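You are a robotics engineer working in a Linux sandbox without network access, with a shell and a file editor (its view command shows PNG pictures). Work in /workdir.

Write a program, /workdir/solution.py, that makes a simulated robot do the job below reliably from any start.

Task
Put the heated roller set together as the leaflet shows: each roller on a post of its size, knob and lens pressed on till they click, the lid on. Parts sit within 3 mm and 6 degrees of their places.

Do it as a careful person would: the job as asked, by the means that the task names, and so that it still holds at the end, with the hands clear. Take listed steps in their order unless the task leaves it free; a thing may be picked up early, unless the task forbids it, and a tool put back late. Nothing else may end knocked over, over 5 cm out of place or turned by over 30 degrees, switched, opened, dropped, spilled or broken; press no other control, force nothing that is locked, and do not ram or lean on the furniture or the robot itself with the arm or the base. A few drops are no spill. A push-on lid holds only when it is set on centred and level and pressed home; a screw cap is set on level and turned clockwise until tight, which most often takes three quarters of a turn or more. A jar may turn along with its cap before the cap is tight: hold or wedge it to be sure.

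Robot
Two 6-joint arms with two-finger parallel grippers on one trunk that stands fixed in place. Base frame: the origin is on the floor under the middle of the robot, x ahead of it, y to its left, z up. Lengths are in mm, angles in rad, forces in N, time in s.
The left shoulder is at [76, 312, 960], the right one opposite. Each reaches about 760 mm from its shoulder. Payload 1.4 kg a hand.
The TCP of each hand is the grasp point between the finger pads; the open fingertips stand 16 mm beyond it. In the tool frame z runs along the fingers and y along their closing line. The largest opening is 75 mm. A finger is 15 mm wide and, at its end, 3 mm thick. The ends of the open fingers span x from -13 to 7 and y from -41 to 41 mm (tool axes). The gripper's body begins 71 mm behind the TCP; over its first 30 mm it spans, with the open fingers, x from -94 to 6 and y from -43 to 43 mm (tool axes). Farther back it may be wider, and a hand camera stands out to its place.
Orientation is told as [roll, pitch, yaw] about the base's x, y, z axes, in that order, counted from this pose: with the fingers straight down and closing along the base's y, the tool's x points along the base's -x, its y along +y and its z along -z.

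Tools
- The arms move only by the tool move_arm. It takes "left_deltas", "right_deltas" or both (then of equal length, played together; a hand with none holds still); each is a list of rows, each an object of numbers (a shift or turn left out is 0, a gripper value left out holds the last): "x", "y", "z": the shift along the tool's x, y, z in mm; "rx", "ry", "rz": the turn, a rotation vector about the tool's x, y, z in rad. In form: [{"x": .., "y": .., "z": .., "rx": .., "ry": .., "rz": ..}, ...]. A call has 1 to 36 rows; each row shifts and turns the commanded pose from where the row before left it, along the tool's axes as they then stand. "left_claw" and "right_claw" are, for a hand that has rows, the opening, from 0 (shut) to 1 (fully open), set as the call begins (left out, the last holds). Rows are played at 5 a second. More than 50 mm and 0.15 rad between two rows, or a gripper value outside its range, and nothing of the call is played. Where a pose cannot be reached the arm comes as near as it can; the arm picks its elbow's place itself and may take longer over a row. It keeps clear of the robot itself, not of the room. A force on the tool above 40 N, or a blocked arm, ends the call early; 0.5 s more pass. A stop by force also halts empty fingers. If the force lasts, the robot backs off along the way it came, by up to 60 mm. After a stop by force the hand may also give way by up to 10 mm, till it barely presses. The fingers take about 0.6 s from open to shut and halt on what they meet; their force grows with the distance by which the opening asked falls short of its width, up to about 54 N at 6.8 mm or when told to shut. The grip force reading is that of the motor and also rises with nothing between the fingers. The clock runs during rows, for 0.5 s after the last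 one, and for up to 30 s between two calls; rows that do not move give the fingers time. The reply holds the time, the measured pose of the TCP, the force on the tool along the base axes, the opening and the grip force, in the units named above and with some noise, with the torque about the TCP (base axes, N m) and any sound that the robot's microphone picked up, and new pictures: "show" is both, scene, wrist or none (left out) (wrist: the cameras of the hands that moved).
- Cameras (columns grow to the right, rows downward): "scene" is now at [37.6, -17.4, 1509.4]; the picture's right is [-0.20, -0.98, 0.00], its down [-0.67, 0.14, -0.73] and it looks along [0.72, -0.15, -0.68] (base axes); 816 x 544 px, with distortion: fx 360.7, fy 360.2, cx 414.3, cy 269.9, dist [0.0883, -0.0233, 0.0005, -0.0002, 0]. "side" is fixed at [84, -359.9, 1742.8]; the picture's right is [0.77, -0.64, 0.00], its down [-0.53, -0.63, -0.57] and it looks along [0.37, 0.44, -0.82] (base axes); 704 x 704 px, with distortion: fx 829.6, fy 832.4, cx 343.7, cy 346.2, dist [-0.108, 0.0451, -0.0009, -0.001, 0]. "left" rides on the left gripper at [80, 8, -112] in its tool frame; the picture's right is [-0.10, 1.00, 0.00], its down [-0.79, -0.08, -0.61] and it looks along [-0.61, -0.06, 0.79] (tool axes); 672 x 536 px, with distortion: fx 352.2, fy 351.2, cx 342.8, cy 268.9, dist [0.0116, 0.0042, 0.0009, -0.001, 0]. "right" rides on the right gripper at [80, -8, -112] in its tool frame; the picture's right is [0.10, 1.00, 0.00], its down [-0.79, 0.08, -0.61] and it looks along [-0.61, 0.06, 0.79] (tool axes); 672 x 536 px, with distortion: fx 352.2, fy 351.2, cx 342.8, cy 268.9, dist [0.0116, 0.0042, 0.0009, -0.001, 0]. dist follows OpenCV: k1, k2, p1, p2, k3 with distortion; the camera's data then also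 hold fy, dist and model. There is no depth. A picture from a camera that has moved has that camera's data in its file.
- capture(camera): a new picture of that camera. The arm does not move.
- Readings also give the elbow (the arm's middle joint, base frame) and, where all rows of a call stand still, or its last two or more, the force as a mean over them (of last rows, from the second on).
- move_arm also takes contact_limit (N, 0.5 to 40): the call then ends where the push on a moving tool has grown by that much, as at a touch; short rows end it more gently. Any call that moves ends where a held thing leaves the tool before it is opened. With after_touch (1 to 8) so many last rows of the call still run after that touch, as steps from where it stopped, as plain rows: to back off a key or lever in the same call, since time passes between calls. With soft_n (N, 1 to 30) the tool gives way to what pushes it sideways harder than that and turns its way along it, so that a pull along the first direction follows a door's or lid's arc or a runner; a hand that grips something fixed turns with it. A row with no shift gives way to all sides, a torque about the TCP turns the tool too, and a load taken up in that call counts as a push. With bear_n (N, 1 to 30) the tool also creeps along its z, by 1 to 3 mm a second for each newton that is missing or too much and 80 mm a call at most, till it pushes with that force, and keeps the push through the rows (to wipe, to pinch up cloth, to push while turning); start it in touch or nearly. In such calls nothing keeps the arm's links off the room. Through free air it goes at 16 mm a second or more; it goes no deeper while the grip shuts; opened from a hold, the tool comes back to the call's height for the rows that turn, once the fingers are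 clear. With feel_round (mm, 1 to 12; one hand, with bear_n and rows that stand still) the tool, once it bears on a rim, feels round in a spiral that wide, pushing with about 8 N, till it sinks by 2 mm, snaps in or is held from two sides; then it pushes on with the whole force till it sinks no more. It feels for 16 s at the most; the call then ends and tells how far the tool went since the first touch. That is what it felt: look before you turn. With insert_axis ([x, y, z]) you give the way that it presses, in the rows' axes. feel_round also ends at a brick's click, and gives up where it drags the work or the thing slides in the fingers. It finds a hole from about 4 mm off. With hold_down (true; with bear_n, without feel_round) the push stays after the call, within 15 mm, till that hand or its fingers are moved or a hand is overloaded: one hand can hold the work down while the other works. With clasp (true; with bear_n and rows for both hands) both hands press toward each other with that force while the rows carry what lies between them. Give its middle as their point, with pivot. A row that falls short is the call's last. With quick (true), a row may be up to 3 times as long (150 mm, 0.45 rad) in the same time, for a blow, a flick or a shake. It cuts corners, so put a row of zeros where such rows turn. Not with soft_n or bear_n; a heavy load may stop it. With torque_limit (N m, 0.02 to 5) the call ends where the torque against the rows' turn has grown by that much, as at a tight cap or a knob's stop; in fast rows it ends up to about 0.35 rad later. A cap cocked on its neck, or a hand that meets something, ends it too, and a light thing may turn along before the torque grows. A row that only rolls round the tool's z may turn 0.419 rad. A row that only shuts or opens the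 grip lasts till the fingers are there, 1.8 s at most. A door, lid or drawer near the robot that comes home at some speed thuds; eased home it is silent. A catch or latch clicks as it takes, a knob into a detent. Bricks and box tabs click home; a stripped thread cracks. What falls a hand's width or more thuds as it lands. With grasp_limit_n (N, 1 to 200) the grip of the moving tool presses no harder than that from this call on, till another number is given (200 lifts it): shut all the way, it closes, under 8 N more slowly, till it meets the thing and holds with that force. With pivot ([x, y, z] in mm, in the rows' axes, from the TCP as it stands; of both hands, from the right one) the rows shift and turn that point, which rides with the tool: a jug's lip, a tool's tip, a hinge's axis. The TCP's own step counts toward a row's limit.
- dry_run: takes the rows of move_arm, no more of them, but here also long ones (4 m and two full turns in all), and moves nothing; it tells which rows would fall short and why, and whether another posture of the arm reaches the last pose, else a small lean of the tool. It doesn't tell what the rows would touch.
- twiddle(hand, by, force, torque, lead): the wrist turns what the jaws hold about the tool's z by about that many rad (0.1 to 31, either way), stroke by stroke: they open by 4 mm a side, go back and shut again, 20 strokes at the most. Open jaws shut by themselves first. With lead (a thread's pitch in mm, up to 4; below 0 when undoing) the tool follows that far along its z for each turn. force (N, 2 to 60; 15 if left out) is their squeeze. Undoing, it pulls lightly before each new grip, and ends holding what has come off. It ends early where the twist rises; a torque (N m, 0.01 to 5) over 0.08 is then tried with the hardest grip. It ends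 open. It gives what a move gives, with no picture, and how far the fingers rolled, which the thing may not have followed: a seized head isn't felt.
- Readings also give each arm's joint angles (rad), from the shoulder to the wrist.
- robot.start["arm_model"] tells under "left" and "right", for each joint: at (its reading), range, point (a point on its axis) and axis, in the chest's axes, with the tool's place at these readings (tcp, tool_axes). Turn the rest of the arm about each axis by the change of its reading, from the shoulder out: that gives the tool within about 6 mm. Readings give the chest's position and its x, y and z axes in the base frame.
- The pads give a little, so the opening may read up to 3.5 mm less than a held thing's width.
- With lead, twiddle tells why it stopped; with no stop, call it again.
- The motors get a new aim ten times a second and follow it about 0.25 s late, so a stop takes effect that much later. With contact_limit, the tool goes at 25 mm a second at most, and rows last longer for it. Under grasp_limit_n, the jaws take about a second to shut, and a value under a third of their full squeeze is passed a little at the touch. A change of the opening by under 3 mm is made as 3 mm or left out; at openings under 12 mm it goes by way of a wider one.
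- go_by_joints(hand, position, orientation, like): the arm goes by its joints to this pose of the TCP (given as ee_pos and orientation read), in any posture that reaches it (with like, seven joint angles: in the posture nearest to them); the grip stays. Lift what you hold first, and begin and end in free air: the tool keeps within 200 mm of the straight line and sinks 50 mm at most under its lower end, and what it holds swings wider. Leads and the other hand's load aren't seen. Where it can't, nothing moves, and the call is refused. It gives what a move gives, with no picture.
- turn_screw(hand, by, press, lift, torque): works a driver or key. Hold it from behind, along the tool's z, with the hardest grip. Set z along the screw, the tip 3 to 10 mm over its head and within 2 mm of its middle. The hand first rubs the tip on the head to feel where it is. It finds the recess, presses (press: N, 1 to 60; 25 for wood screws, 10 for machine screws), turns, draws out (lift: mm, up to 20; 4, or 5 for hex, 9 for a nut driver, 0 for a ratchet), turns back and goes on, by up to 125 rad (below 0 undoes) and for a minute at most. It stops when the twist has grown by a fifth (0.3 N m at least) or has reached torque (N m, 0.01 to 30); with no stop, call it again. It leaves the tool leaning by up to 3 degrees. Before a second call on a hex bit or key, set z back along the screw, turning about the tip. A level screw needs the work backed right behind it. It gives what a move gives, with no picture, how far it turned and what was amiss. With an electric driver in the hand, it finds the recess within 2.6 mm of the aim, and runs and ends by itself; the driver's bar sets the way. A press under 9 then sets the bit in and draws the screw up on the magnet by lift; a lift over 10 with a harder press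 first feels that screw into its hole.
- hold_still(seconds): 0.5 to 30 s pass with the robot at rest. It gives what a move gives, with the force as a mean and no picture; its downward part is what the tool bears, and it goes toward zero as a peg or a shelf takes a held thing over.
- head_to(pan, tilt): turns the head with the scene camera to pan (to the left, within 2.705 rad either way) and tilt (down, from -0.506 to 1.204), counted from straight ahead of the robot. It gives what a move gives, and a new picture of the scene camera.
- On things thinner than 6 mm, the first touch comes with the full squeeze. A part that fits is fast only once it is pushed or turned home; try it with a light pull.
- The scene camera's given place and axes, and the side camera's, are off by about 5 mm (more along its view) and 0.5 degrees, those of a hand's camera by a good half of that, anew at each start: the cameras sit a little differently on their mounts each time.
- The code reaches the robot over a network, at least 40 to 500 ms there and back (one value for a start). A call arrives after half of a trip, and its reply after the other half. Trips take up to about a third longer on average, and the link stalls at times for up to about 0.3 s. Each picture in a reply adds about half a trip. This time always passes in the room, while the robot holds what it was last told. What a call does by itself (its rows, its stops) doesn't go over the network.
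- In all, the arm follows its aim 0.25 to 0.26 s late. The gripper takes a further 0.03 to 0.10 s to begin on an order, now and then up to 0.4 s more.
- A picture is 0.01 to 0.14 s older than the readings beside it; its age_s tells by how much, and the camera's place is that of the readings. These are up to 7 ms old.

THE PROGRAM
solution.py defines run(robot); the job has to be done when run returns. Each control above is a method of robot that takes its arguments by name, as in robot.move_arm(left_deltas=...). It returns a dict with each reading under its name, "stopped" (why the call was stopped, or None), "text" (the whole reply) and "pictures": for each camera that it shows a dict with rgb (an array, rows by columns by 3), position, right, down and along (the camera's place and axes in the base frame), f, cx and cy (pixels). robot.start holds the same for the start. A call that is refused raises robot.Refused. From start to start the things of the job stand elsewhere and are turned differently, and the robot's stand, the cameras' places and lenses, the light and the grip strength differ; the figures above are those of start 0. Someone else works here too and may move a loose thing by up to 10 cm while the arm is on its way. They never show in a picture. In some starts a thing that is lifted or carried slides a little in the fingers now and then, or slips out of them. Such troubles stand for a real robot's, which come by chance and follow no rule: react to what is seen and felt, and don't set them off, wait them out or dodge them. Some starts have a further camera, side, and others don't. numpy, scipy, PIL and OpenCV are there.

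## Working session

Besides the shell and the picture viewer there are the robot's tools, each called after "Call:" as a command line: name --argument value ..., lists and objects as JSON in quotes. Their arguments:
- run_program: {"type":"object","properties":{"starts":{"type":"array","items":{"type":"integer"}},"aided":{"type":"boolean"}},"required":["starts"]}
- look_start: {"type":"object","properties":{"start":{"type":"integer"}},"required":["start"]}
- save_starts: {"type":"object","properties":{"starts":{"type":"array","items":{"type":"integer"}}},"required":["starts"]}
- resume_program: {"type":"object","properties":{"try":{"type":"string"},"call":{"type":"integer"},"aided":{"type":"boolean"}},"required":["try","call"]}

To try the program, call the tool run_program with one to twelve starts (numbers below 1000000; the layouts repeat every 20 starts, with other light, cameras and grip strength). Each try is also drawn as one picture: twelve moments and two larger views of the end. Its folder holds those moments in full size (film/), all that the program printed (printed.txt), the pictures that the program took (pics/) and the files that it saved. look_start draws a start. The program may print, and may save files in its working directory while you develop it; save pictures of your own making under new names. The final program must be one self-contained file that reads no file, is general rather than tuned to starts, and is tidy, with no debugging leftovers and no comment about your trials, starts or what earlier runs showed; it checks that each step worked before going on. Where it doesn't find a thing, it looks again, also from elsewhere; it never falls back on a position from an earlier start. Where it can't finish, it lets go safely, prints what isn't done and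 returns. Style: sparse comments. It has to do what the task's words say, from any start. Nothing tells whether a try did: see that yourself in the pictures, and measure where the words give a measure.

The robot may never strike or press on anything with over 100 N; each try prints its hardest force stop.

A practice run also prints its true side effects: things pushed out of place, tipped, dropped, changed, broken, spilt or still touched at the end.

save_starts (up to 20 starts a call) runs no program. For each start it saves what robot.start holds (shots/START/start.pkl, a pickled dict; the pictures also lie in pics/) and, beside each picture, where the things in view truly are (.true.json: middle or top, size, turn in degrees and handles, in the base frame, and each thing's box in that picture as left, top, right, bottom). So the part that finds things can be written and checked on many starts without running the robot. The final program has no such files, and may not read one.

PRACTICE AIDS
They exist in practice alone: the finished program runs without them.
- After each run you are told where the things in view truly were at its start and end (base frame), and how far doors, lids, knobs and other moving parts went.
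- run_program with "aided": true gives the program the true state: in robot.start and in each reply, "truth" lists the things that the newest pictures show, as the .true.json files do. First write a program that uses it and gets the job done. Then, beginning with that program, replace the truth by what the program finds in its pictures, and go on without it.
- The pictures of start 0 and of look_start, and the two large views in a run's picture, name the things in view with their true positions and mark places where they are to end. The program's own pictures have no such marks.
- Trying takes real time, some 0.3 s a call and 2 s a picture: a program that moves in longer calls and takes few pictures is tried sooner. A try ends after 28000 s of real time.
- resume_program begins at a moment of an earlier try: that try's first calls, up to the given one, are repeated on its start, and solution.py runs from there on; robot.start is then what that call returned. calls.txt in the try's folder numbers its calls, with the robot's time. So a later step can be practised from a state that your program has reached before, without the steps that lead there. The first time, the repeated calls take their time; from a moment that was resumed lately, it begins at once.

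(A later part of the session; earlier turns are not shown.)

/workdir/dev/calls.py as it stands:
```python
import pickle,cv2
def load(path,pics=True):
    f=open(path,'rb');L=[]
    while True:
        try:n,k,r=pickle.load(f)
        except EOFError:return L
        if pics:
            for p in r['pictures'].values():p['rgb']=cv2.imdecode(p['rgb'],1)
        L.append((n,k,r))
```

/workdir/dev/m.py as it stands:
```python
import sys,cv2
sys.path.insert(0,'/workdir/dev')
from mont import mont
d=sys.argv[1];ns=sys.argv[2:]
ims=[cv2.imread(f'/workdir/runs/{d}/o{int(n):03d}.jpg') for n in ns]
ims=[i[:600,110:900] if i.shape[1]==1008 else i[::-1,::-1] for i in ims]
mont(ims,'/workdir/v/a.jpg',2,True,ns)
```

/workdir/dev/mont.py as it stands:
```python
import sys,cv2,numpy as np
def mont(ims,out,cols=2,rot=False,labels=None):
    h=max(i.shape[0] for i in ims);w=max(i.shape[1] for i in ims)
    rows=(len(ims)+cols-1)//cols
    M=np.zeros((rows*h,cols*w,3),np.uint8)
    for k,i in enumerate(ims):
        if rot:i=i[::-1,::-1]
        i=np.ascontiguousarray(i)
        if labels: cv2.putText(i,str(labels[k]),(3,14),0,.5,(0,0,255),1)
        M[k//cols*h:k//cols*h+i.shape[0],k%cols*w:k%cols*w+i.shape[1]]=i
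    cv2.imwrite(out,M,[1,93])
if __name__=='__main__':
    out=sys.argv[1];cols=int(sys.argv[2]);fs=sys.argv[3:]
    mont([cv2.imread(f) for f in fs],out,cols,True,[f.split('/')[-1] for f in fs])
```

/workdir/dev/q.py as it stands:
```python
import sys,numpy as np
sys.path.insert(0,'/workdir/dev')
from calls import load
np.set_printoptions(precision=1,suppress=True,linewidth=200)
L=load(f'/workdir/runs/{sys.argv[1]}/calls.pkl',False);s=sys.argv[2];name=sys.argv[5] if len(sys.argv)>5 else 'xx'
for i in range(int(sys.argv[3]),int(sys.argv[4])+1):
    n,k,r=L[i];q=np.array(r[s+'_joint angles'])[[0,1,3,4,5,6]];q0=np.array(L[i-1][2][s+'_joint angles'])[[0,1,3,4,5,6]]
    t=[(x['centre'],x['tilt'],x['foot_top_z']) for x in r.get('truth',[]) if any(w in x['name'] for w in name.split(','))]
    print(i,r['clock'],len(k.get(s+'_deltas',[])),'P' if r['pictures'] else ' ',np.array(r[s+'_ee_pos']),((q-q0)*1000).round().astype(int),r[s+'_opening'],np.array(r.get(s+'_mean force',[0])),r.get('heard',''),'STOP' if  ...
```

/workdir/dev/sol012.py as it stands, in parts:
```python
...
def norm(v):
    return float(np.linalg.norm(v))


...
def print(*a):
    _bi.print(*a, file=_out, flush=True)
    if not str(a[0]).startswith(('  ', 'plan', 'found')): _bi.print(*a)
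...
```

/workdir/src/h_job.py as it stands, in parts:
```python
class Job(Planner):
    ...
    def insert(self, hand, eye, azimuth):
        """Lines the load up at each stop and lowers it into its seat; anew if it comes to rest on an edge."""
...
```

View /workdir/start0/pics/000_scene.png

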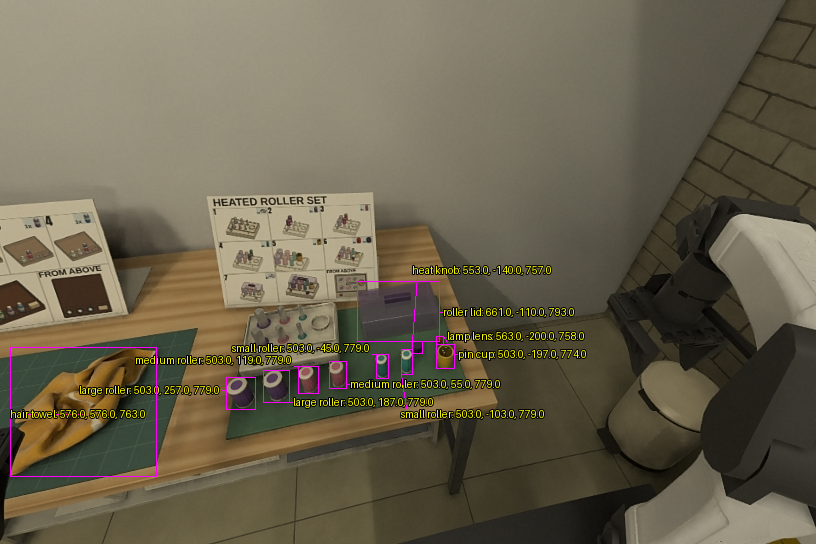

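```bash
cd /workdir; ls runs | tail -30; awk '/plan lens/{f=1} f' runs/013_start16/log.txt | cut -c1-230 | head -90
```

```text
003_start1
004_start1
005_start1
005_start3
006_start3
007_start3
008_start1
008_start3
009_start3
010_start0
011_start0
011_start3
012_start1
012_start2
012_start4
012_start5
012_start6
012_start7
013_start10
013_start11
013_start12
013_start13
013_start14
013_start15
013_start16
013_start17
013_start18
013_start19
013_start8
013_start9
plan lens right 4.4 [24.  12.2 36.2] (array([504.1,   2.2, 747.8]), -11)
     took move_heater 243 265
    look #150 r [ 9.6 -5.1 -6.5] [ 0.7 -1.1  2.7] sma:19/0.5 pin:13/0.4 len:37/0.6 kno:51/0.8 lid:116/0.9
    look #152 r [ 9.4 -5.5 -6.2] [ 0.4 -1.1  2.9] sma:12/0.6 pin:13/0.5 len:41/0.6 kno:55/0.8 lid:100/0.7
    align [ 1.4 -0.3  1.4] None
    grasp miss [ 0.3 -0.1  0.6]
    opening 12.4
    look #155 r [ 8.9 -5.3 -5.7] [ 0.4 -1.2  2.8] sma:3/0.3 pin:13/0.4 len:23/0.6 kno:59/0.7 lid:100/0.6
    look #157 r [ 7.7 -0.1 -5.6] [ 1.1 -1.   2.4] sma:6/0.0 len:22/0.5 lid:95/0.8 | err [32.9 34.7  1.6] tilt 1/0.8
    down [0.2 1.  1.1] [-0.3  0.4] [-1.9 -0.4  4.4]
     took move_heater 188 215
    look #163 r [ 8.  -0.3 -3.5] [ 1.3 -0.9  2.7] hea:9/0.9 sma:2/1.0 sma:14/0.7 pin:3/1.0 len:38/0.9 lid:102/0.9
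plan lens left 1.9 [ 20.  -34.   -7.2] False
    look #166 l [-0.3 -6.8 -2.6] [-1.2 -2.2 -0.2] hea:19/0.8 sma:8/1.0 sma:10/1.0 pin:34/0.5 len:38/0.9 kno:27/1.0 lid:20/0.9
    look #168 l [-0.4 -7.1 -1.8] [-1.1 -2.1 -0.1] hea:19/0.7 pin:19/0.7 len:42/0.9 kno:13/1.0 lid:20/1.0
    align [-1.9  0.3 -1.4] None
    grasp miss [ 0.7  0.4 -1.5]
    opening 12.5
    look #175 l [ 0.4 -8.4 -1.1] [-1. -2. -0.] hea:17/0.8 pin:20/0.5 len:17/1.0 kno:19/1.0 lid:5/1.0
    look #177 l [-2.5 -7.4 -2.3] [-0.7 -2.4 -0.4] hea:59/1.0 lar:22/1.0 med:59/1.0 sma:16/1.0 sma:71/1.0 pin:15/0.7 len:18/0.6 lid:28/0.8 | err [ 1.5 -0.6 -1.5] tilt 1/0.6
    look #179 l [-2.5 -6.2 -2.4] [-0.8 -2.4 -0.6] hea:50/1.0 med:37/1.0 sma:11/1.0 sma:51/1.0 pin:17/0.8 len:17/0.9 lid:24/0.9 | err [ 1.1 -0.9 -1.3] tilt 1/0.2
    align [1.2 2.  0.3] None
    look #185 l [-1.8 -6.4 -1.7] [-0.7 -2.3 -0.5] hea:47/1.0 med:33/1.0 sma:8/1.0 sma:50/1.0 pin:17/0.8 len:17/0.9 lid:25/1.0 | err [ 1.7 -0.8 -1.3] tilt 1/0.4
    align [ 0.8  0.2 -1.7] None
    down [ 1.4 -0.5  0.9] [-0.3  0.2] [-1.1  0.4  5.6]
    look #192 l [-1.4 -6.4 -1.2] [-0.8 -2.2 -0.6] hea:48/0.9 lar:29/0.9 lar:103/0.9 med:12/0.9 med:32/1.0 sma:8/1.0 sma:72/1.0 pin:16/0.8 len:23/1.0 lid:36/0.9
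    seated? [ 1.2 -0.3  1. ] [-0.7 -0. ] 52.3 (np.int64(23), np.float64(1.0))
    seated? [ 1.2 -0.3  1. ] [-0.7 -0. ] 52.3 (np.int64(23), np.float64(1.0))
plan press left 20.0 -7.504681726534383
    look #194 l [-2.3 -6.3 -2.5] [-0.7 -2.3 -0.8] hea:47/0.9 lar:5/1.0 lar:50/1.0 med:3/1.0 med:71/0.9 sma:20/0.9 sma:73/1.0 pin:16/0.8 len:22/0.9 lid:35/0.9
    look #196 l [-2.3 -6.4 -2.7] [-0.8 -2.4 -0.8] hea:49/1.0 lar:38/1.0 med:1/1.0 med:62/0.9 sma:14/0.9 sma:75/1.0 pin:17/0.7 len:24/1.0 lid:32/0.9
    align [ 1.  -0.6  2.3] None
    press 5 [-1.   0.3  4.1] False [-0.3 -0.5  1.6]
    press 17 [-1.5  0.5 16.3] False [-3.6 -0.8 -1.9]
    press 23 [-0.1  0.2 23.1] False [-5.4 -0.7 -4.7]
   #202 heard snap
    press 28 [-1.9  0.8 27.6] True [-6.8  0.1 -9. ]
    look #205 l [-1.4 -6.7 -1.6] [-0.8 -2.2 -0.8] hea:46/0.9 lar:8/1.0 lar:60/0.9 med:6/0.8 med:83/0.9 sma:34/1.0 sma:72/1.0 pin:18/0.7 len:22/1.0 lid:54/0.9
    seated? [0.4 0.3 0.6] [-1.8 -1.8] 51.6 (np.int64(22), np.float64(1.0))
plan knob right 2.2 [48.  19.3 39.3] False
    look #208 r [  5.5  -3.5 -11.1] [ 1.3 -0.8  2.3] hea:19/0.7 lar:9/0.3 med:17/0.4 med:24/0.6 sma:18/0.3 sma:49/0.5 pin:30/0.6 kno:60/0.6 lid:217/0.7
    look #210 r [  5.7  -4.  -11. ] [ 1.4 -0.7  2.1] hea:18/0.6 lar:3/0.7 med:10/0.4 med:18/0.9 sma:6/0.2 sma:29/0.7 pin:29/0.7 kno:64/0.3 lid:149/0.8
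Trying again: the knob is not where it was.
    look #212 r [ 8.8 -2.  -6.1] [ 1.  -0.9  2.5] hea:37/0.9 lar:12/0.8 med:8/1.0 len:11/1.0 lid:172/0.9
plan knob right 2.2 [48.  19.2 39.3] False
    look #214 r [  5.  -2. -10.] [ 1.2 -0.9  1.9] hea:19/0.7 lar:10/0.2 med:18/0.4 med:26/0.7 sma:20/0.4 sma:49/0.6 pin:30/0.6 kno:60/0.7 lid:216/0.8
    look #216 r [  4.7  -2.  -10.2] [ 1.2 -0.9  1.8] hea:18/0.7 lar:3/0.7 med:10/0.3 med:18/0.9 sma:6/0.0 sma:29/0.7 pin:30/0.7 kno:64/0.3 lid:149/0.8
Trying again: the knob is not where it was.
    look #218 r [ 8.3 -2.6 -6.5] [ 1.  -1.   2.5] hea:37/0.9 lar:14/0.9 med:10/0.9 len:11/0.9 lid:155/0.9
plan knob right 2.2 [48.  19.2 39.4] False
    look #220 r [ 5.1 -2.2 -9.3] [ 1.1 -1.   1.9] hea:19/0.7 lar:12/0.3 med:19/0.4 med:26/0.7 sma:21/0.3 sma:49/0.4 pin:27/0.7 kno:60/0.7 lid:220/0.7
    look #222 r [ 4.7 -2.3 -9.6] [ 1.2 -0.9  1.7] hea:18/0.6 lar:3/0.7 med:11/0.4 med:17/0.9 sma:6/0.0 sma:30/0.8 pin:30/0.8 kno:65/0.3 lid:149/0.8
Trying again: the knob is not where it was.
    look #224 r [ 8.3 -2.6 -5.8] [ 1.  -1.2  2.3] hea:37/0.9 lar:13/0.8 med:9/1.0 len:11/1.0 lid:156/0.9
plan knob right 2.2 [48.  19.2 39.4] False
    look #226 r [ 4.8 -2.  -9. ] [ 1.  -1.1  1.8] hea:19/0.7 lar:10/0.4 med:19/0.4 med:26/0.7 sma:20/0.3 sma:49/0.6 pin:27/0.6 kno:60/0.7 lid:219/0.7
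    look #228 r [ 5.1 -2.  -9.3] [ 1.1 -1.   1.7] hea:18/0.7 lar:3/0.7 med:11/0.4 med:17/0.9 sma:6/0.0 sma:31/0.6 pin:30/0.8 kno:65/0.3 lid:151/0.8
Trying again: the knob is not where it was.
    look #230 r [ 7.6 -2.8 -5.7] [ 0.9 -1.2  2.4] hea:37/0.9 lar:14/0.9 med:11/0.7 len:11/0.9 lid:162/0.9
plan knob right 2.2 [48.  19.2 39.4] False
    look #232 r [ 5.  -1.8 -8.8] [ 1.  -1.1  1.8] hea:19/0.7 lar:11/0.4 med:18/0.3 med:26/0.7 sma:20/0.3 sma:49/0.4 pin:30/0.7 kno:60/0.7 lid:218/0.8
    look #234 r [ 4.8 -2.1 -8.7] [ 1.  -1.   1.7] hea:18/0.5 lar:2/0.5 med:10/0.2 med:18/0.9 sma:6/0.2 sma:30/0.6 pin:29/0.7 kno:64/0.4 lid:150/0.8
    align [0.5 0.  1.3] None
    grasp miss [ 1.  -0.5  1.2]
    opening 24.9
    look #237 r [ 4.7 -2.1 -9.2] [ 1.1 -1.1  1.7] hea:19/0.4 lar:1/1.0 med:6/0.5 med:16/0.8 sma:2/0.0 sma:29/0.7 pin:29/0.7 kno:49/0.2 lid:96/0.9
    look #239 r [ 5.8 -2.1 -5.9] [ 1.4 -0.8  1.7] hea:40/0.6 lar:7/0.0 lar:36/0.8 med:6/0.5 med:38/0.6 sma:33/0.8 sma:48/0.4 pin:42/0.2 len:13/0.9 kno:49/0.4 | err [-0.5  0.2  0.2] tilt 0/0.3
    look #241 r [ 5.4  0.6 -5.9] [ 1.1 -0.8  1.6] hea:41/0.5 lar:2/0.0 lar:29/0.8 med:34/0.8 sma:12/0.9 sma:34/0.6 pin:44/0.3 len:13/0.8 kno:49/0.3 | err [-0.6 -0.6 -0.3] tilt 0/0.5
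    align [0.5 1.5 1.1] None
    look #243 r [ 5.  1. -6.] [ 0.9 -0.9  1.6] hea:38/0.6 lar:2/0.0 lar:28/0.9 med:32/0.9 sma:12/0.9 sma:32/0.7 pin:39/0.3 len:12/0.8 kno:49/0.3 | err [-1.4 -0.7  0. ] tilt 0/0.4
    align [-0.3  0.3 -0.6] None
    down [-1.1  0.6  0.9] [ 0.1 -0. ] [-0.7 -0.4  5.7]
     took turn_camera 275 305
    look #250 r [ 7.6  0.3 -7.1] [ 1.3 -0.6  1.8] hea:20/0.8 lar:22/0.0 lar:28/0.9 med:39/0.4 med:57/0.7 sma:6/1.0 sma:70/0.5 pin:30/0.3 len:13/0.8 kno:62/0.6 lid:31/1.0
    seated? [-1.  -0.1  2.1] [-0.9 -1.4] 21.3 (np.int64(62), np.float64(0.6290322580645161))
Stopped: the knob could not be put in its place.
Not done: knob, lid.
calls 251 clock 583.2 real 906 cpu 146
```

```bash
cd /workdir; python3 dev/m.py 013_start16 210 212 241 157; python3 dev/q.py 013_start16 right 146 163 lens
```

```text
146 304.7 0   [ 298.7 -363.1 1007.9] [0 0 0 0 0 0] 75.0 [-0.1 -0.   0.2]   [([563.0, -200.0, 758.0], 0, [748.0, 767.0])]
147 305.5 0 P [ 298.7 -363.1 1007.9] [0 0 0 0 0 0] 75.0 [ 0.1  0.3 -0.2]   [([563.0, -200.0, 758.0], 0, [748.0, 767.0])]
148 325.7 0   [ 298.7 -363.1 1007.8] [0 0 0 0 0 0] 75.0 [-0.2  0.1  0. ]   [([563.0, -200.0, 758.0], 0, [748.0, 767.0])]
149 330.2 19   [ 561.2 -206.5  812.9] [ 430  904 -453 -716   33  227] 35.0 [-3.4 -0.9  0.1]   [([563.0, -200.0, 758.0], 0, [748.0, 767.0])]
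150 331.0 1 P [ 561.3 -206.4  812.9] [ 0  0 -2  0  0  0] 35.0 [-3.6 -1.   0.6]   [([563.0, -200.0, 758.0], 0, [748.0, 767.0])]
151 333.9 5   [ 560.6 -200.1  789.5] [ 15  35  36 -75  11  12] 35.0 [ 0.1 -0.1  1.1]   [([563.0, -200.0, 758.0], 0, [748.0, 767.0])]
152 334.8 1 P [ 560.5 -200.1  789.4] [0 2 0 0 0 0] 35.0 [ 0.2 -0.3  1.1]   [([563.0, -200.0, 758.0], 0, [748.0, 767.0])]
153 336.9 5   [ 559.5 -200.   770.1] [  0  37  11 -40   9  10] 35.0 [ 0.  -0.3  1.2]   [([563.0, -200.0, 758.0], 0, [748.0, 767.0])]
154 338.9 6   [ 559.3 -199.4  769.7] [ 2  0  2 -2 -2  4] 12.4 [-0.1 -0.2  1. ]   [([563.0, -200.0, 758.0], 0, [748.0, 768.0])]
155 339.7 1 P [ 559.3 -199.4  769.6] [0 0 0 0 0 0] 12.4 [-0.2 -0.2  1.9]   [([563.0, -200.0, 758.0], 0, [748.0, 768.0])]
156 344.4 18   [502.9  12.4 785.6] [ 414  122 -304  189  -11  -14] 12.3 [ 0.1 -0.6  0.9]   [([505.0, 15.0, 772.0], 1, [762.0, 782.0])]
157 345.1 1 P [503.   12.4 785.5] [0 0 0 0 0 0] 12.3 [-0.9 -0.5  1.1]   [([505.0, 15.0, 772.0], 1, [762.0, 782.0])]
158 347.7 6   [507.9   7.3 770.9] [-16  17  28 -54  -8  -7] 12.3 [-0.5  0.2  3.4]   [([510.0, 10.0, 758.0], 0, [748.0, 767.0])]
159 349.1 4   [507.7   7.2 770.7] [ 0  2 -2  0  1  0] 12.3 [-1.9 -0.4  4.4]   [([510.0, 10.0, 758.0], 0, [748.0, 767.0])]
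160 350.9 6   [508.    8.  771.8] [ 2 -2  0  0  0  0] 12.3 [-1.1 -0.8  1.1]   [([510.0, 10.0, 758.0], 0, [748.0, 768.0])]
161 352.9 6   [508.    8.1 771.8] [0 0 0 0 0 0] 35.3 [0.3 0.2 0.3]   [([510.0, 10.0, 758.0], 0, [748.0, 767.0])]
162 354.9 7   [507.9   7.6 809.3] [  0 -50 -57 112   0   0] 35.3 [-0.2  0.  -1.5]   [([510.0, 10.0, 758.0], 0, [748.0, 767.0])]
163 355.7 1 P [507.9   7.6 809.4] [0 0 0 0 0 0] 35.3 [-0.2 -0.1 -1.5]   [([510.0, 10.0, 758.0], 0, [748.0, 767.0])]
```

View /workdir/v/a.jpg

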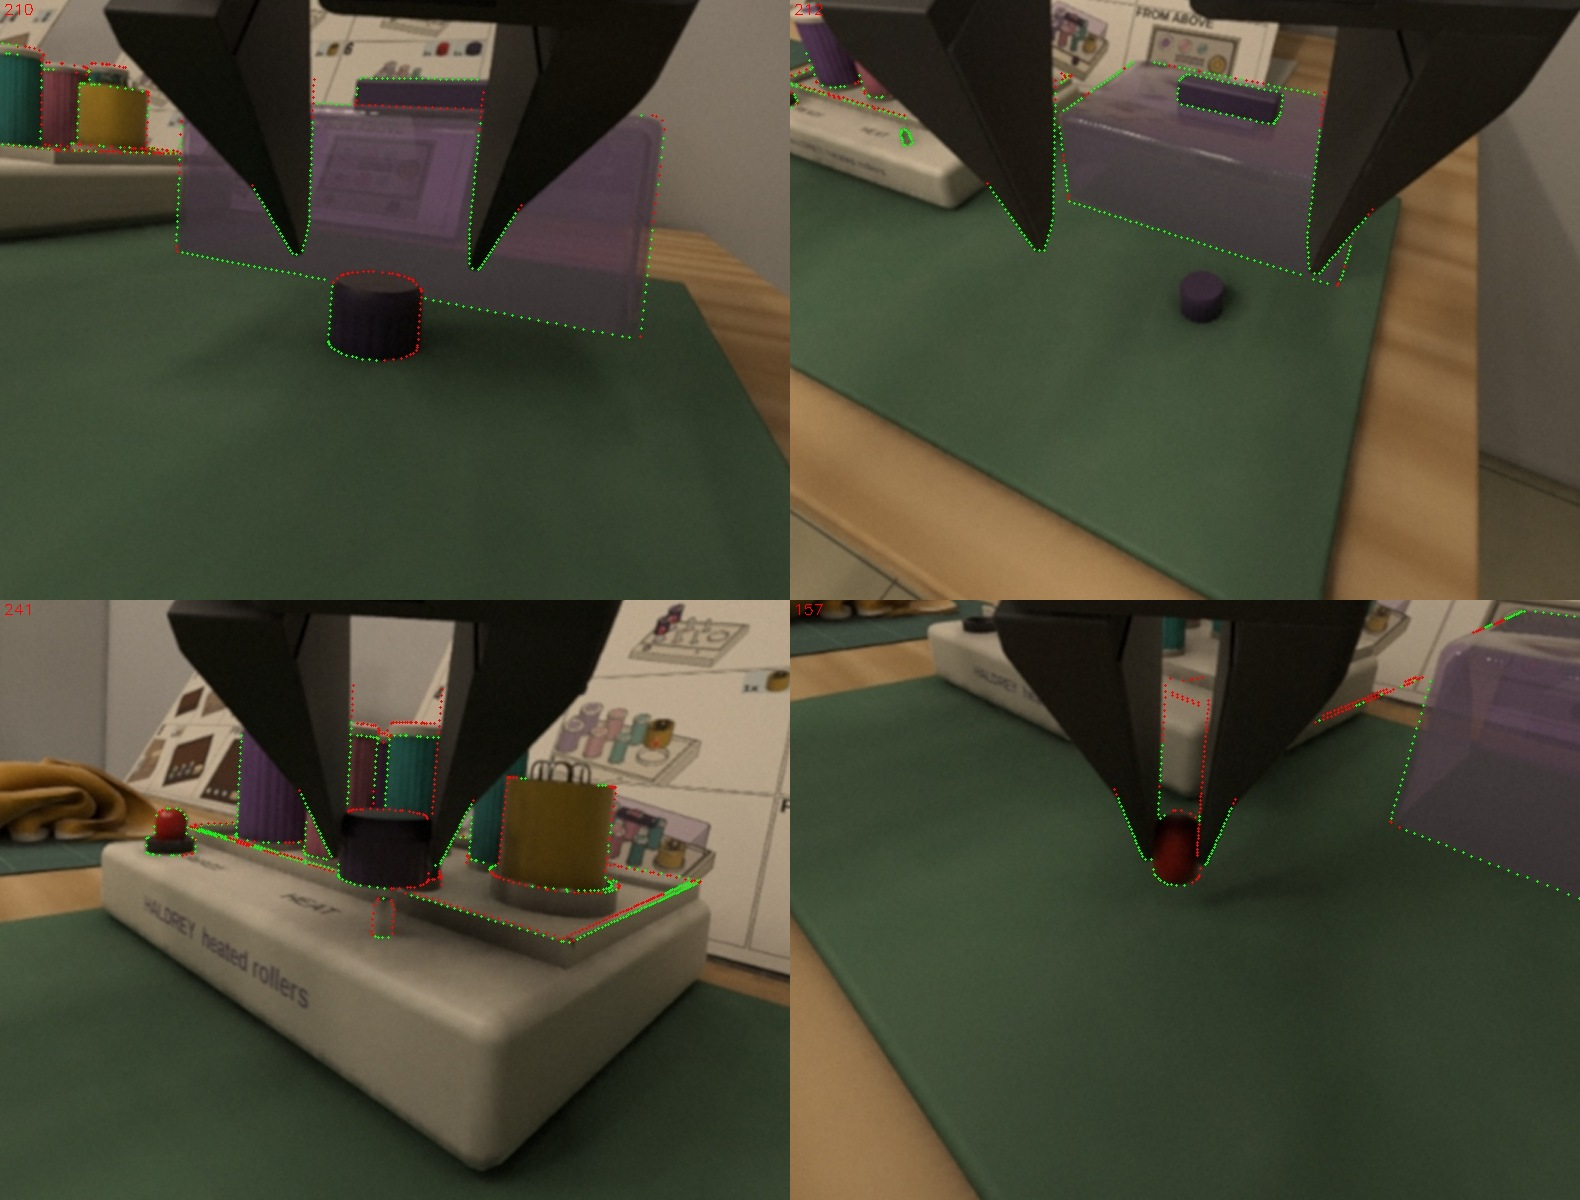

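```bash
cd /workdir; cat dev/calls.py; cat > dev/slides.py <<'E'
import sys,glob,numpy as np
sys.path.insert(0,'/workdir/dev')
from calls import load
from scipy.spatial.transform import Rotation as Ro
np.set_printoptions(precision=1,suppress=True,linewidth=200)
for d in sys.argv[1:]:
    try:L=load(d+'/calls.pkl',False)
    except Exception as e:print(d,e);continue
    out=[]
    for s in('left','right'):
        prev=None
        for i,(n,k,r) in enumerate(L):
            p=np.array(r[s+'_ee_pos']);o=r[s+'_orientation'];R=Ro.from_euler('xyz',o).as_matrix()@np.diag([-1.,1,-1])
            T=[t for t in r.get('truth') or [] if 'heater' not in t['name'] and 'leaf' not in t['name']]
            held=r[s+'_grasp_force']>15 and r[s+'_opening']>8
            if not held or not T:
                prev=None;continue
            t=min(T,key=lambda t:np.linalg.norm(p-t['centre']))
            if np.linalg.norm(p-t['centre'])>70:continue
            loc=R.T@(np.array(t['centre'])-p)
            if prev and prev[0]==t['name'] and (np.linalg.norm(loc-prev[1])>5.5 or abs(t['tilt']-prev[2])>=3):
                out.append(f"  {s[0]} #{i} {t['name']} moved {np.linalg.norm(p-prev[3]):.0f} d={loc-prev[1]} tilt {prev[2]}->{t['tilt']} op {r[s+'_opening']}")
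            prev=(t['name'],loc,t['tilt'],p)
    print(d,len(out));print('\n'.join(out[:7]))
E
python3 dev/slides.py runs/012_* runs/013_* runs/011_* 2>&1 | grep -v '^$' | cut -c1-130 | head -120
```

```text
import pickle,cv2
def load(path,pics=True):
    f=open(path,'rb');L=[]
    while True:
        try:n,k,r=pickle.load(f)
        except EOFError:return L
        if pics:
            for p in r['pictures'].values():p['rgb']=cv2.imdecode(p['rgb'],1)
        L.append((n,k,r))
runs/012_start1 3
  l #201 lamp lens moved 10 d=[-7.7 -1.1 -5.9] tilt 0->0 op 12.5
  l #202 lamp lens moved 10 d=[7.6 0.4 6. ] tilt 0->0 op 12.5
  r #165 lamp lens moved 202 d=[-1.9 10.6  2. ] tilt 0->1 op 12.5
runs/012_start2 7
  l #100 small roller moved 278 d=[-1.9 -7.1  0.3] tilt 0->1 op 23.0
  l #119 small roller moved 281 d=[-1.5 -7.4  0.1] tilt 2->1 op 23.4
  l #139 pin cup moved 332 d=[-4.9 -8.  -3.6] tilt 1->2 op 36.5
  l #176 lamp lens moved 244 d=[-1.  -6.1 -1.1] tilt 0->0 op 12.5
  l #258 roller lid moved 294 d=[-0.1 -6.6 -1.9] tilt 0->2 op 69.4
  l #287 roller lid moved 39 d=[-0.7 -1.2 -1.2] tilt 4->1 op 69.4
  l #319 roller lid moved 125 d=[0.5 5.9 0.7] tilt 1->2 op 69.4
runs/012_start4 11
  l #210 lamp lens moved 9 d=[-5.8  0.4 -6. ] tilt 0->0 op 12.5
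  l #211 lamp lens moved 8 d=[ 5.5 -0.1  5.7] tilt 0->0 op 12.5
  l #231 lamp lens moved 19 d=[0.2 1.9 0.3] tilt 1->8 op 12.3
  l #264 lamp lens moved 9 d=[-5.1  1.3 -6. ] tilt 0->1 op 12.2
  l #265 lamp lens moved 8 d=[ 5.2 -0.1  5.7] tilt 1->1 op 12.2
  l #368 roller lid moved 110 d=[0.7 4.8 1.9] tilt 2->5 op 69.4
  l #370 roller lid moved 170 d=[-3.7 -3.9 -2.9] tilt 5->7 op 69.4
runs/012_start5 8
  l #207 lamp lens moved 10 d=[-8.1 -0.5 -6.5] tilt 1->1 op 12.2
  l #208 lamp lens moved 10 d=[ 7.7 -0.7  6.4] tilt 1->1 op 12.2
  l #234 lamp lens moved 6 d=[4.5 0.3 3.4] tilt 1->1 op 12.2
  l #237 lamp lens moved 9 d=[-7.  -0.7 -6. ] tilt 0->0 op 12.5
  l #238 lamp lens moved 9 d=[6.9 0.2 5.8] tilt 0->1 op 12.5
  l #273 lamp lens moved 23 d=[ 0.9 -0.3 -0.2] tilt 0->3 op 12.2
  l #296 lamp lens moved 9 d=[-7. -1. -6.] tilt 2->3 op 12.2
runs/012_start6 6
  l #219 lamp lens moved 12 d=[-10.1  -0.2  -7. ] tilt 1->1 op 12.4
  l #220 lamp lens moved 12 d=[10.1  0.3  6.8] tilt 1->1 op 12.4
  l #268 lamp lens moved 8 d=[-6.8  0.5 -5.2] tilt 0->1 op 12.4
  l #269 lamp lens moved 8 d=[6.6 0.2 4.8] tilt 1->1 op 12.4
  r #151 pin cup moved 324 d=[ 7.5 -5.6 -2.7] tilt 0->0 op 36.0
  r #183 lamp lens moved 198 d=[ 5.9 -8.5 -0.4] tilt 0->1 op 12.6
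runs/012_start7 13
  l #56 medium roller moved 243 d=[-0.8 -7.9  1.4] tilt 0->0 op 29.2
  l #75 medium roller moved 176 d=[-0.5 -6.   1.4] tilt 0->1 op 28.8
  l #99 small roller moved 276 d=[-0.9 -7.4  2. ] tilt 1->0 op 23.0
  l #120 small roller moved 286 d=[-2.8 -6.6  1.7] tilt 1->1 op 23.0
  l #140 pin cup moved 333 d=[-2.8 -8.1  1. ] tilt 3->3 op 36.4
  l #214 lamp lens moved 6 d=[ 4.4 -0.5  4.8] tilt 1->1 op 12.2
  l #217 lamp lens moved 11 d=[-8.5  0.1 -6.9] tilt 1->0 op 12.2
runs/013_start10 1
  l #40 large roller moved 27 d=[ 2.8 -0.7 -7.5] tilt 1->9 op 35.9
runs/013_start11 3
  l #309 roller lid moved 39 d=[-0.3 -0.3  1.1] tilt 3->6 op 69.5
  l #310 roller lid moved 10 d=[ 1.3 -2.8 -0.9] tilt 6->1 op 69.5
  r #163 lamp lens moved 224 d=[5.4 0.3 2.1] tilt 0->1 op 12.4
runs/013_start12 7
  l #55 medium roller moved 239 d=[-0.8 -8.7  2.8] tilt 1->1 op 29.0
  l #93 small roller moved 276 d=[-2.1 -9.2  2.8] tilt 1->0 op 23.1
  l #112 small roller moved 284 d=[-6.7 -7.9  2.8] tilt 1->2 op 22.8
  l #133 pin cup moved 336 d=[ -7.6 -12.7  -1.5] tilt 0->3 op 36.4
  l #147 pin cup moved 10 d=[ 0.4  2.2 -1.2] tilt 4->1 op 36.4
  l #180 lamp lens moved 226 d=[-3.2 -9.3  0. ] tilt 0->1 op 12.4
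  l #290 roller lid moved 292 d=[-1.3 -7.9 -0.9] tilt 0->2 op 69.5
runs/013_start13 0
runs/013_start14 3
  l #109 small roller moved 287 d=[-4.5 -4.5  0.6] tilt 0->1 op 22.9
  l #130 pin cup moved 332 d=[-5.2 -4.4 -2.8] tilt 0->1 op 36.3
  r #222 heat knob moved 20 d=[ 1.8  1.7 -0.1] tilt 1->8 op 24.8
runs/013_start15 3
  l #98 small roller moved 279 d=[ 2.6  3.8 -3.1] tilt 1->1 op 23.0
  l #121 small roller moved 284 d=[ 3.1  3.9 -2.8] tilt 0->2 op 23.0
  l #142 pin cup moved 335 d=[-1.4  6.2 -2.2] tilt 0->1 op 36.3
runs/013_start16 0
runs/013_start17 7
  l #59 medium roller moved 247 d=[ 3.1  3.9 -2.9] tilt 0->1 op 29.2
  l #66 medium roller moved 42 d=[-3.  -0.4  1. ] tilt 1->6 op 29.2
  l #79 medium roller moved 58 d=[ 2.9  4.  -0.7] tilt 5->2 op 28.8
  l #117 small roller moved 280 d=[ 2.6  3.7 -5.1] tilt 0->1 op 23.2
  l #127 small roller moved 20 d=[ 0.   0.  -5.7] tilt 1->8 op 23.2
  l #141 small roller moved 288 d=[ 1.9  5.2 -4.3] tilt 0->1 op 23.0
  l #163 pin cup moved 334 d=[-2.1  5.5 -4.8] tilt 0->2 op 36.2
runs/013_start18 5
  l #90 small roller moved 276 d=[-0.8 -5.4  1.6] tilt 1->0 op 23.2
  l #108 small roller moved 281 d=[-2.  -5.4  0.3] tilt 2->1 op 23.2
  l #126 pin cup moved 332 d=[-3.2 -6.2 -2.1] tilt 1->1 op 36.5
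  l #160 lamp lens moved 414 d=[-6.2 -6.1 -2.7] tilt 0->1 op 12.2
  r #223 heat knob moved 27 d=[ 2.1  2.7 -0.4] tilt 0->6 op 24.9
runs/013_start19 6
  l #52 medium roller moved 244 d=[-0.5 -5.8  1.5] tilt 2->1 op 29.0
  l #70 medium roller moved 170 d=[-1.1 -5.3  2. ] tilt 0->0 op 29.1
  l #88 small roller moved 275 d=[-2.1 -5.5  1.1] tilt 1->1 op 23.3
  l #107 small roller moved 286 d=[-3.  -5.8 -0.1] tilt 2->0 op 23.1
  l #126 pin cup moved 335 d=[-4.6 -4.7 -0.7] tilt 0->1 op 36.3
  l #161 lamp lens moved 229 d=[-1.4 -5.8 -0.7] tilt 0->1 op 12.4
runs/013_start8 6
  l #119 small roller moved 289 d=[ 2.2  5.1 -3.2] tilt 2->1 op 23.0
  l #193 lamp lens moved 229 d=[ 1.3  6.3 -1.9] tilt 0->1 op 12.5
  r #139 pin cup moved 331 d=[ 5.5 -4.  -0.9] tilt 0->0 op 36.0
  r #177 lamp lens moved 232 d=[ 4.5 -6.   0.2] tilt 2->2 op 12.5
  r #223 heat knob moved 250 d=[ 5.3 -6.6  0.7] tilt 0->1 op 25.0
  r #225 heat knob moved 38 d=[ 1.5 -0.1 -1.6] tilt 1->20 op 25.0
runs/013_start9 6
  l #73 medium roller moved 202 d=[ 0.9 -6.3 -0.3] tilt 1->0 op 28.8
  l #91 small roller moved 273 d=[ 0.2 -7.6  0.3] tilt 1->0 op 23.2
  l #112 small roller moved 283 d=[-2.1 -6.9 -1.3] tilt 1->1 op 23.2
  l #130 pin cup moved 320 d=[-6.3 -6.5 -5.6] tilt 1->3 op 36.1
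  l #171 lamp lens moved 203 d=[ 1.1 -5.8  0.5] tilt 0->0 op 12.3
  r #217 heat knob moved 27 d=[ 0.5  4.  -0.1] tilt 0->9 op 24.9
runs/011_start0 3
  l #101 medium roller moved 23 d=[ 0.2 -0.4 -1.2] tilt 1->4 op 28.9
  l #179 pin cup moved 330 d=[-5.8 -3.4 -4. ] tilt 1->1 op 36.5
  r #230 lamp lens moved 238 d=[-0.4  5.2  3.1] tilt 1->0 op 12.5
runs/011_start3 3
  l #113 small roller moved 269 d=[ 0.7 -2.  -5.4] tilt 0->1 op 23.2
  l #278 lamp lens moved 6 d=[5.  1.  3.4] tilt 1->1 op 12.0
  r #209 lamp lens moved 228 d=[ 2.2 -5.6 -0.8] tilt 1->0 op 12.4
```

```bash
cd /workdir; cat > dev/moved.py <<'E'
import sys,numpy as np
sys.path.insert(0,'/workdir/dev')
from calls import load
np.set_printoptions(precision=0,suppress=True,linewidth=200)
for d in sys.argv[1:]:
    L=load(d+'/calls.pkl',False);last={}
    for i,(n,k,r) in enumerate(L):
        H=[np.array(r[s+'_ee_pos']) for s in('left','right')]
        for t in r.get('truth') or []:
            c=np.array(t['centre']);key=t['name']
            if key not in last:last[key]=[]
            if last[key] and c[2]<800 and min(np.linalg.norm(c-p) for p in last[key])>12 and max(r[s+'_grasp_force'] for s in('left','right'))<15 and i>8 and not any(np.linalg.norm(c[:2]-h[:2])<20 and h[2]<830 for h in H):
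                p=min(last[key],key=lambda p:np.linalg.norm(c-p))
                print(d[5:],i,r['clock'],key,p,'->',c,t['tilt'],t.get('yaw'),'hands',H[0],H[1])
            last[key].append(c)
E
python3 dev/moved.py runs/011_* runs/012_* runs/013_* runs/010*| cut -c1-170 | head -50
```

```text
012_start2 29 72.0 large roller [501. 180. 780.] -> [501. 165. 779.] 0 -177.0 hands [506. 244. 859.] [ 275. -352. 1017.]
012_start7 112 257.9 roller lid [ 661. -110.  793.] -> [641. -71. 793.] 0 -90.0 hands [ 505. -110.  865.] [ 287. -346. 1005.]
013_start15 138 274.2 lamp lens [ 563. -200.  758.] -> [ 577. -175.  758.] 0 -167.0 hands [ 508. -191.  787.] [ 273. -361. 1017.]
013_start18 146 357.5 lamp lens [ 563. -200.  758.] -> [ 490. -176.  758.] 0 -170.0 hands [ 288.  357. 1016.] [ 566. -196.  811.]
```

```bash
cd /workdir; awk '/plan lid/{f=1} f' runs/013_start11/log.txt | cut -c1-200 | head -60
```

```text
plan lid right 5.6 [ 48.   -2.3 -17.5] (array([515.8, -78. , 746.7]), -17)
    look #250 r [ 33.4  -0.8 -37.5] [ 2.3 -2.   1.1] pin:1/0.0 lid:236/0.3
Trying again: the lid is not where it was.
     took turn_camera 119 294
    look #252 r [ 15.5  -4.2 -11.1] [-0.7 -0.8  7.6] hea:18/0.7 lar:23/0.7 lar:35/0.9 med:30/0.9 med:35/1.0 sma:19/0.6 sma:46/0.7 pin:19/0.7 len:10/1.0 kno:20/0.8
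plan lid right 5.8 [ 48.   -2.1 -17.5] (array([515.8, -78. , 749.9]), -17)
    look #254 r [  8.8 -12.5  -8.5] [-1.3 -0.3  6. ] lid:272/0.5
    look #256 r [  7.3 -13.   -6.7] [-1.3 -0.5  5.9] lid:261/0.4
    align [ 3.3 -0.1  2.2] -0.3
    look #259 r [  7.1 -12.8  -6.5] [-1.5 -0.6  5.8] lid:263/0.4
    align [ 0.1 -0.4 -1.3] -0.0
    grasp miss [4.6 1.6 5.4]
    opening 0.0
Trying again: the lid is not in the grip.
plan lid right 5.6 [ 48.   -2.  -17.5] (array([515.8, -78. , 749.1]), -17)
    look #270 r [  6.2 -12.8  -7. ] [-1.5 -0.6  6. ] lid:289/0.3
Trying again: the lid is not where it was.
plan lid right 5.6 [ 48.    2.7 -17.5] (array([515.8, -78. , 749.9]), -17)
    look #272 r [  7.4 -11.1  -5.3] [-1.1 -0.6  6.1] sma:18/0.0 pin:17/0.0 lid:278/0.7
     took move_heater 260 290
    look #274 r [ 5.2 -8.5 -3.9] [-0.8 -0.4  5.9] sma:8/0.2 pin:19/0.7 lid:261/0.7
    align [-1.6  3.4  3.4] -0.2
    look #276 r [ 5.  -7.9 -4. ] [-0.7 -0.4  5.9] sma:3/0.7 pin:19/0.6 lid:265/0.7
    align [-0.5 -0.7  1.9] 0.1
    grasp miss [-0.4  0.1 -2.2]
    opening 69.5
    look #279 r [ 4.4 -8.5 -4.8] [-0.5 -0.3  5.8] sma:1/1.0 pin:16/0.4 lid:243/0.9
    look #281 r [  8.8 -14.8  -6.4] [-0.8  0.   6.2] sma:16/0.4 pin:28/0.6 lid:237/0.8 | err [ -2.2 -12.    1.9] tilt 2/1.8
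    down [1.9 0.5 0.3] [-0.1 -0.8] [-0.6 -1.1  3.4]
    look #287 r [11.3 -7.4 -7.2] [0.8 0.1 7.1] sma:9/0.0 pin:30/0.4 lid:289/0.8
plan lid left 1.2 [ 44.  -20.2  -3.5] False
    look #290 l [  7.7  -5.4 -12.4] [ 0.6 -1.9 -0.8] pin:16/0.3 lid:298/0.8
    look #292 l [  7.7  -4.7 -11.4] [ 0.6 -1.9 -0.8] pin:15/0.4 lid:264/0.8
    align [ 1.4  1.2 -1.6] -0.2
    grasp miss [0.2 0.6 0.3]
    opening 69.5
    look #295 l [  7.5  -4.5 -11.4] [ 0.6 -1.9 -0.8] pin:15/0.5 lid:231/0.8
    look #298 r [ 6.   3.7 -4.5] [ 0.8 -0.7  7.5] hea:18/0.7 lar:26/0.9 med:1/1.0 med:29/0.9 sma:40/0.9 pin:20/0.4 len:9/0.9 kno:21/0.9 lid:178/0.6 | err [ 1.   1.4 -0.3] tilt 1/1.2
    look #302 r [ 6.3  3.4 -4.2] [ 0.6 -0.7  7.6] hea:18/0.7 lar:17/0.9 med:19/0.9 sma:24/1.0 pin:11/0.5 len:9/0.8 kno:21/0.9 lid:186/0.6 | err [ 0.1 -0.6 -0.5] tilt 3/2.9
    align [-1.9  0.6  0.1] 0.0
    look #308 r [ 6.2  3.4 -4.3] [ 0.6 -0.6  7.6] hea:18/0.7 lar:17/0.9 med:20/0.9 sma:25/1.0 pin:12/0.5 len:9/0.8 kno:21/0.9 lid:190/0.6 | err [ 0.4 -0.1 -0.4] tilt 3/3.2
    align [-0.9  0.1  1.2] -0.0
    look #313 r [ 6.   3.6 -4.3] [ 0.6 -0.7  7.5] hea:18/0.7 len:9/0.8 kno:21/0.9 lid:161/0.7 | err [-0.   1.5 -1. ] tilt 2/1.2
    align [ 0.9 -0.8  1.6] 0.1
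    down [-1.9 -1.2 -2. ] [0.1 0.1] [-0.2  0.4  1.2]
    look #317 r [ 6.   3.9 -4.6] [ 0.6 -0.7  7.5] hea:18/0.7 len:9/0.9 kno:21/0.9 lid:87/0.8 | err [ 0.3  1.1 -1.8] tilt 0/0.2
    corners 0.12680615189174993
    seated? [-0.8  0.  -0.2] [0.2 0.1] -0.2 (np.int64(87), np.float64(0.8045977011494253))
    look #321 r [ 5.6  4.  -5. ] [ 0.7 -0.7  7.5] hea:18/0.7 len:9/0.7 kno:21/0.9 lid:146/0.9
    seated? [ 0.3  0.4 -0.3] [-0.   0.1] -0.1 (np.int64(146), np.float64(0.8904109589041096))
The roller set is put together.
calls 323 clock 758.6 real 1154 cpu 200
```

```bash
cd /workdir; python3 dev/m.py 013_start11 250 254 272 281; grep -n -B6 'plan lid right 5.6' runs/013_start11/log.txt | head -8 | cut -c1-200
```

```text
167-    align [-0.6 -0.5 -1.4] None
168-    press 5 [-0.1  0.5  3.9] False [-0.4 -0.9 -0.2]
169-   #244 heard snap
170-    press 17 [-1.3  0.5 17.2] True [-2.3 -0.6 -4.2]
171-    look #247 l [ -0.7 -13.3   0.6] [-0.3 -1.6 -1. ] hea:9/0.9 lar:38/1.0 lar:50/0.7 med:47/1.0 med:95/0.8 sma:40/0.8 sma:86/1.0 pin:20/0.0 kno:46/1.0 lid:213/0.9
172-    seated? [-0.5  0.3  1.3] [-2.1  0.9] 24.2 (np.int64(46), np.float64(0.9782608695652174))
173:plan lid right 5.6 [ 48.   -2.3 -17.5] (array([515.8, -78. , 746.7]), -17)
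--
```

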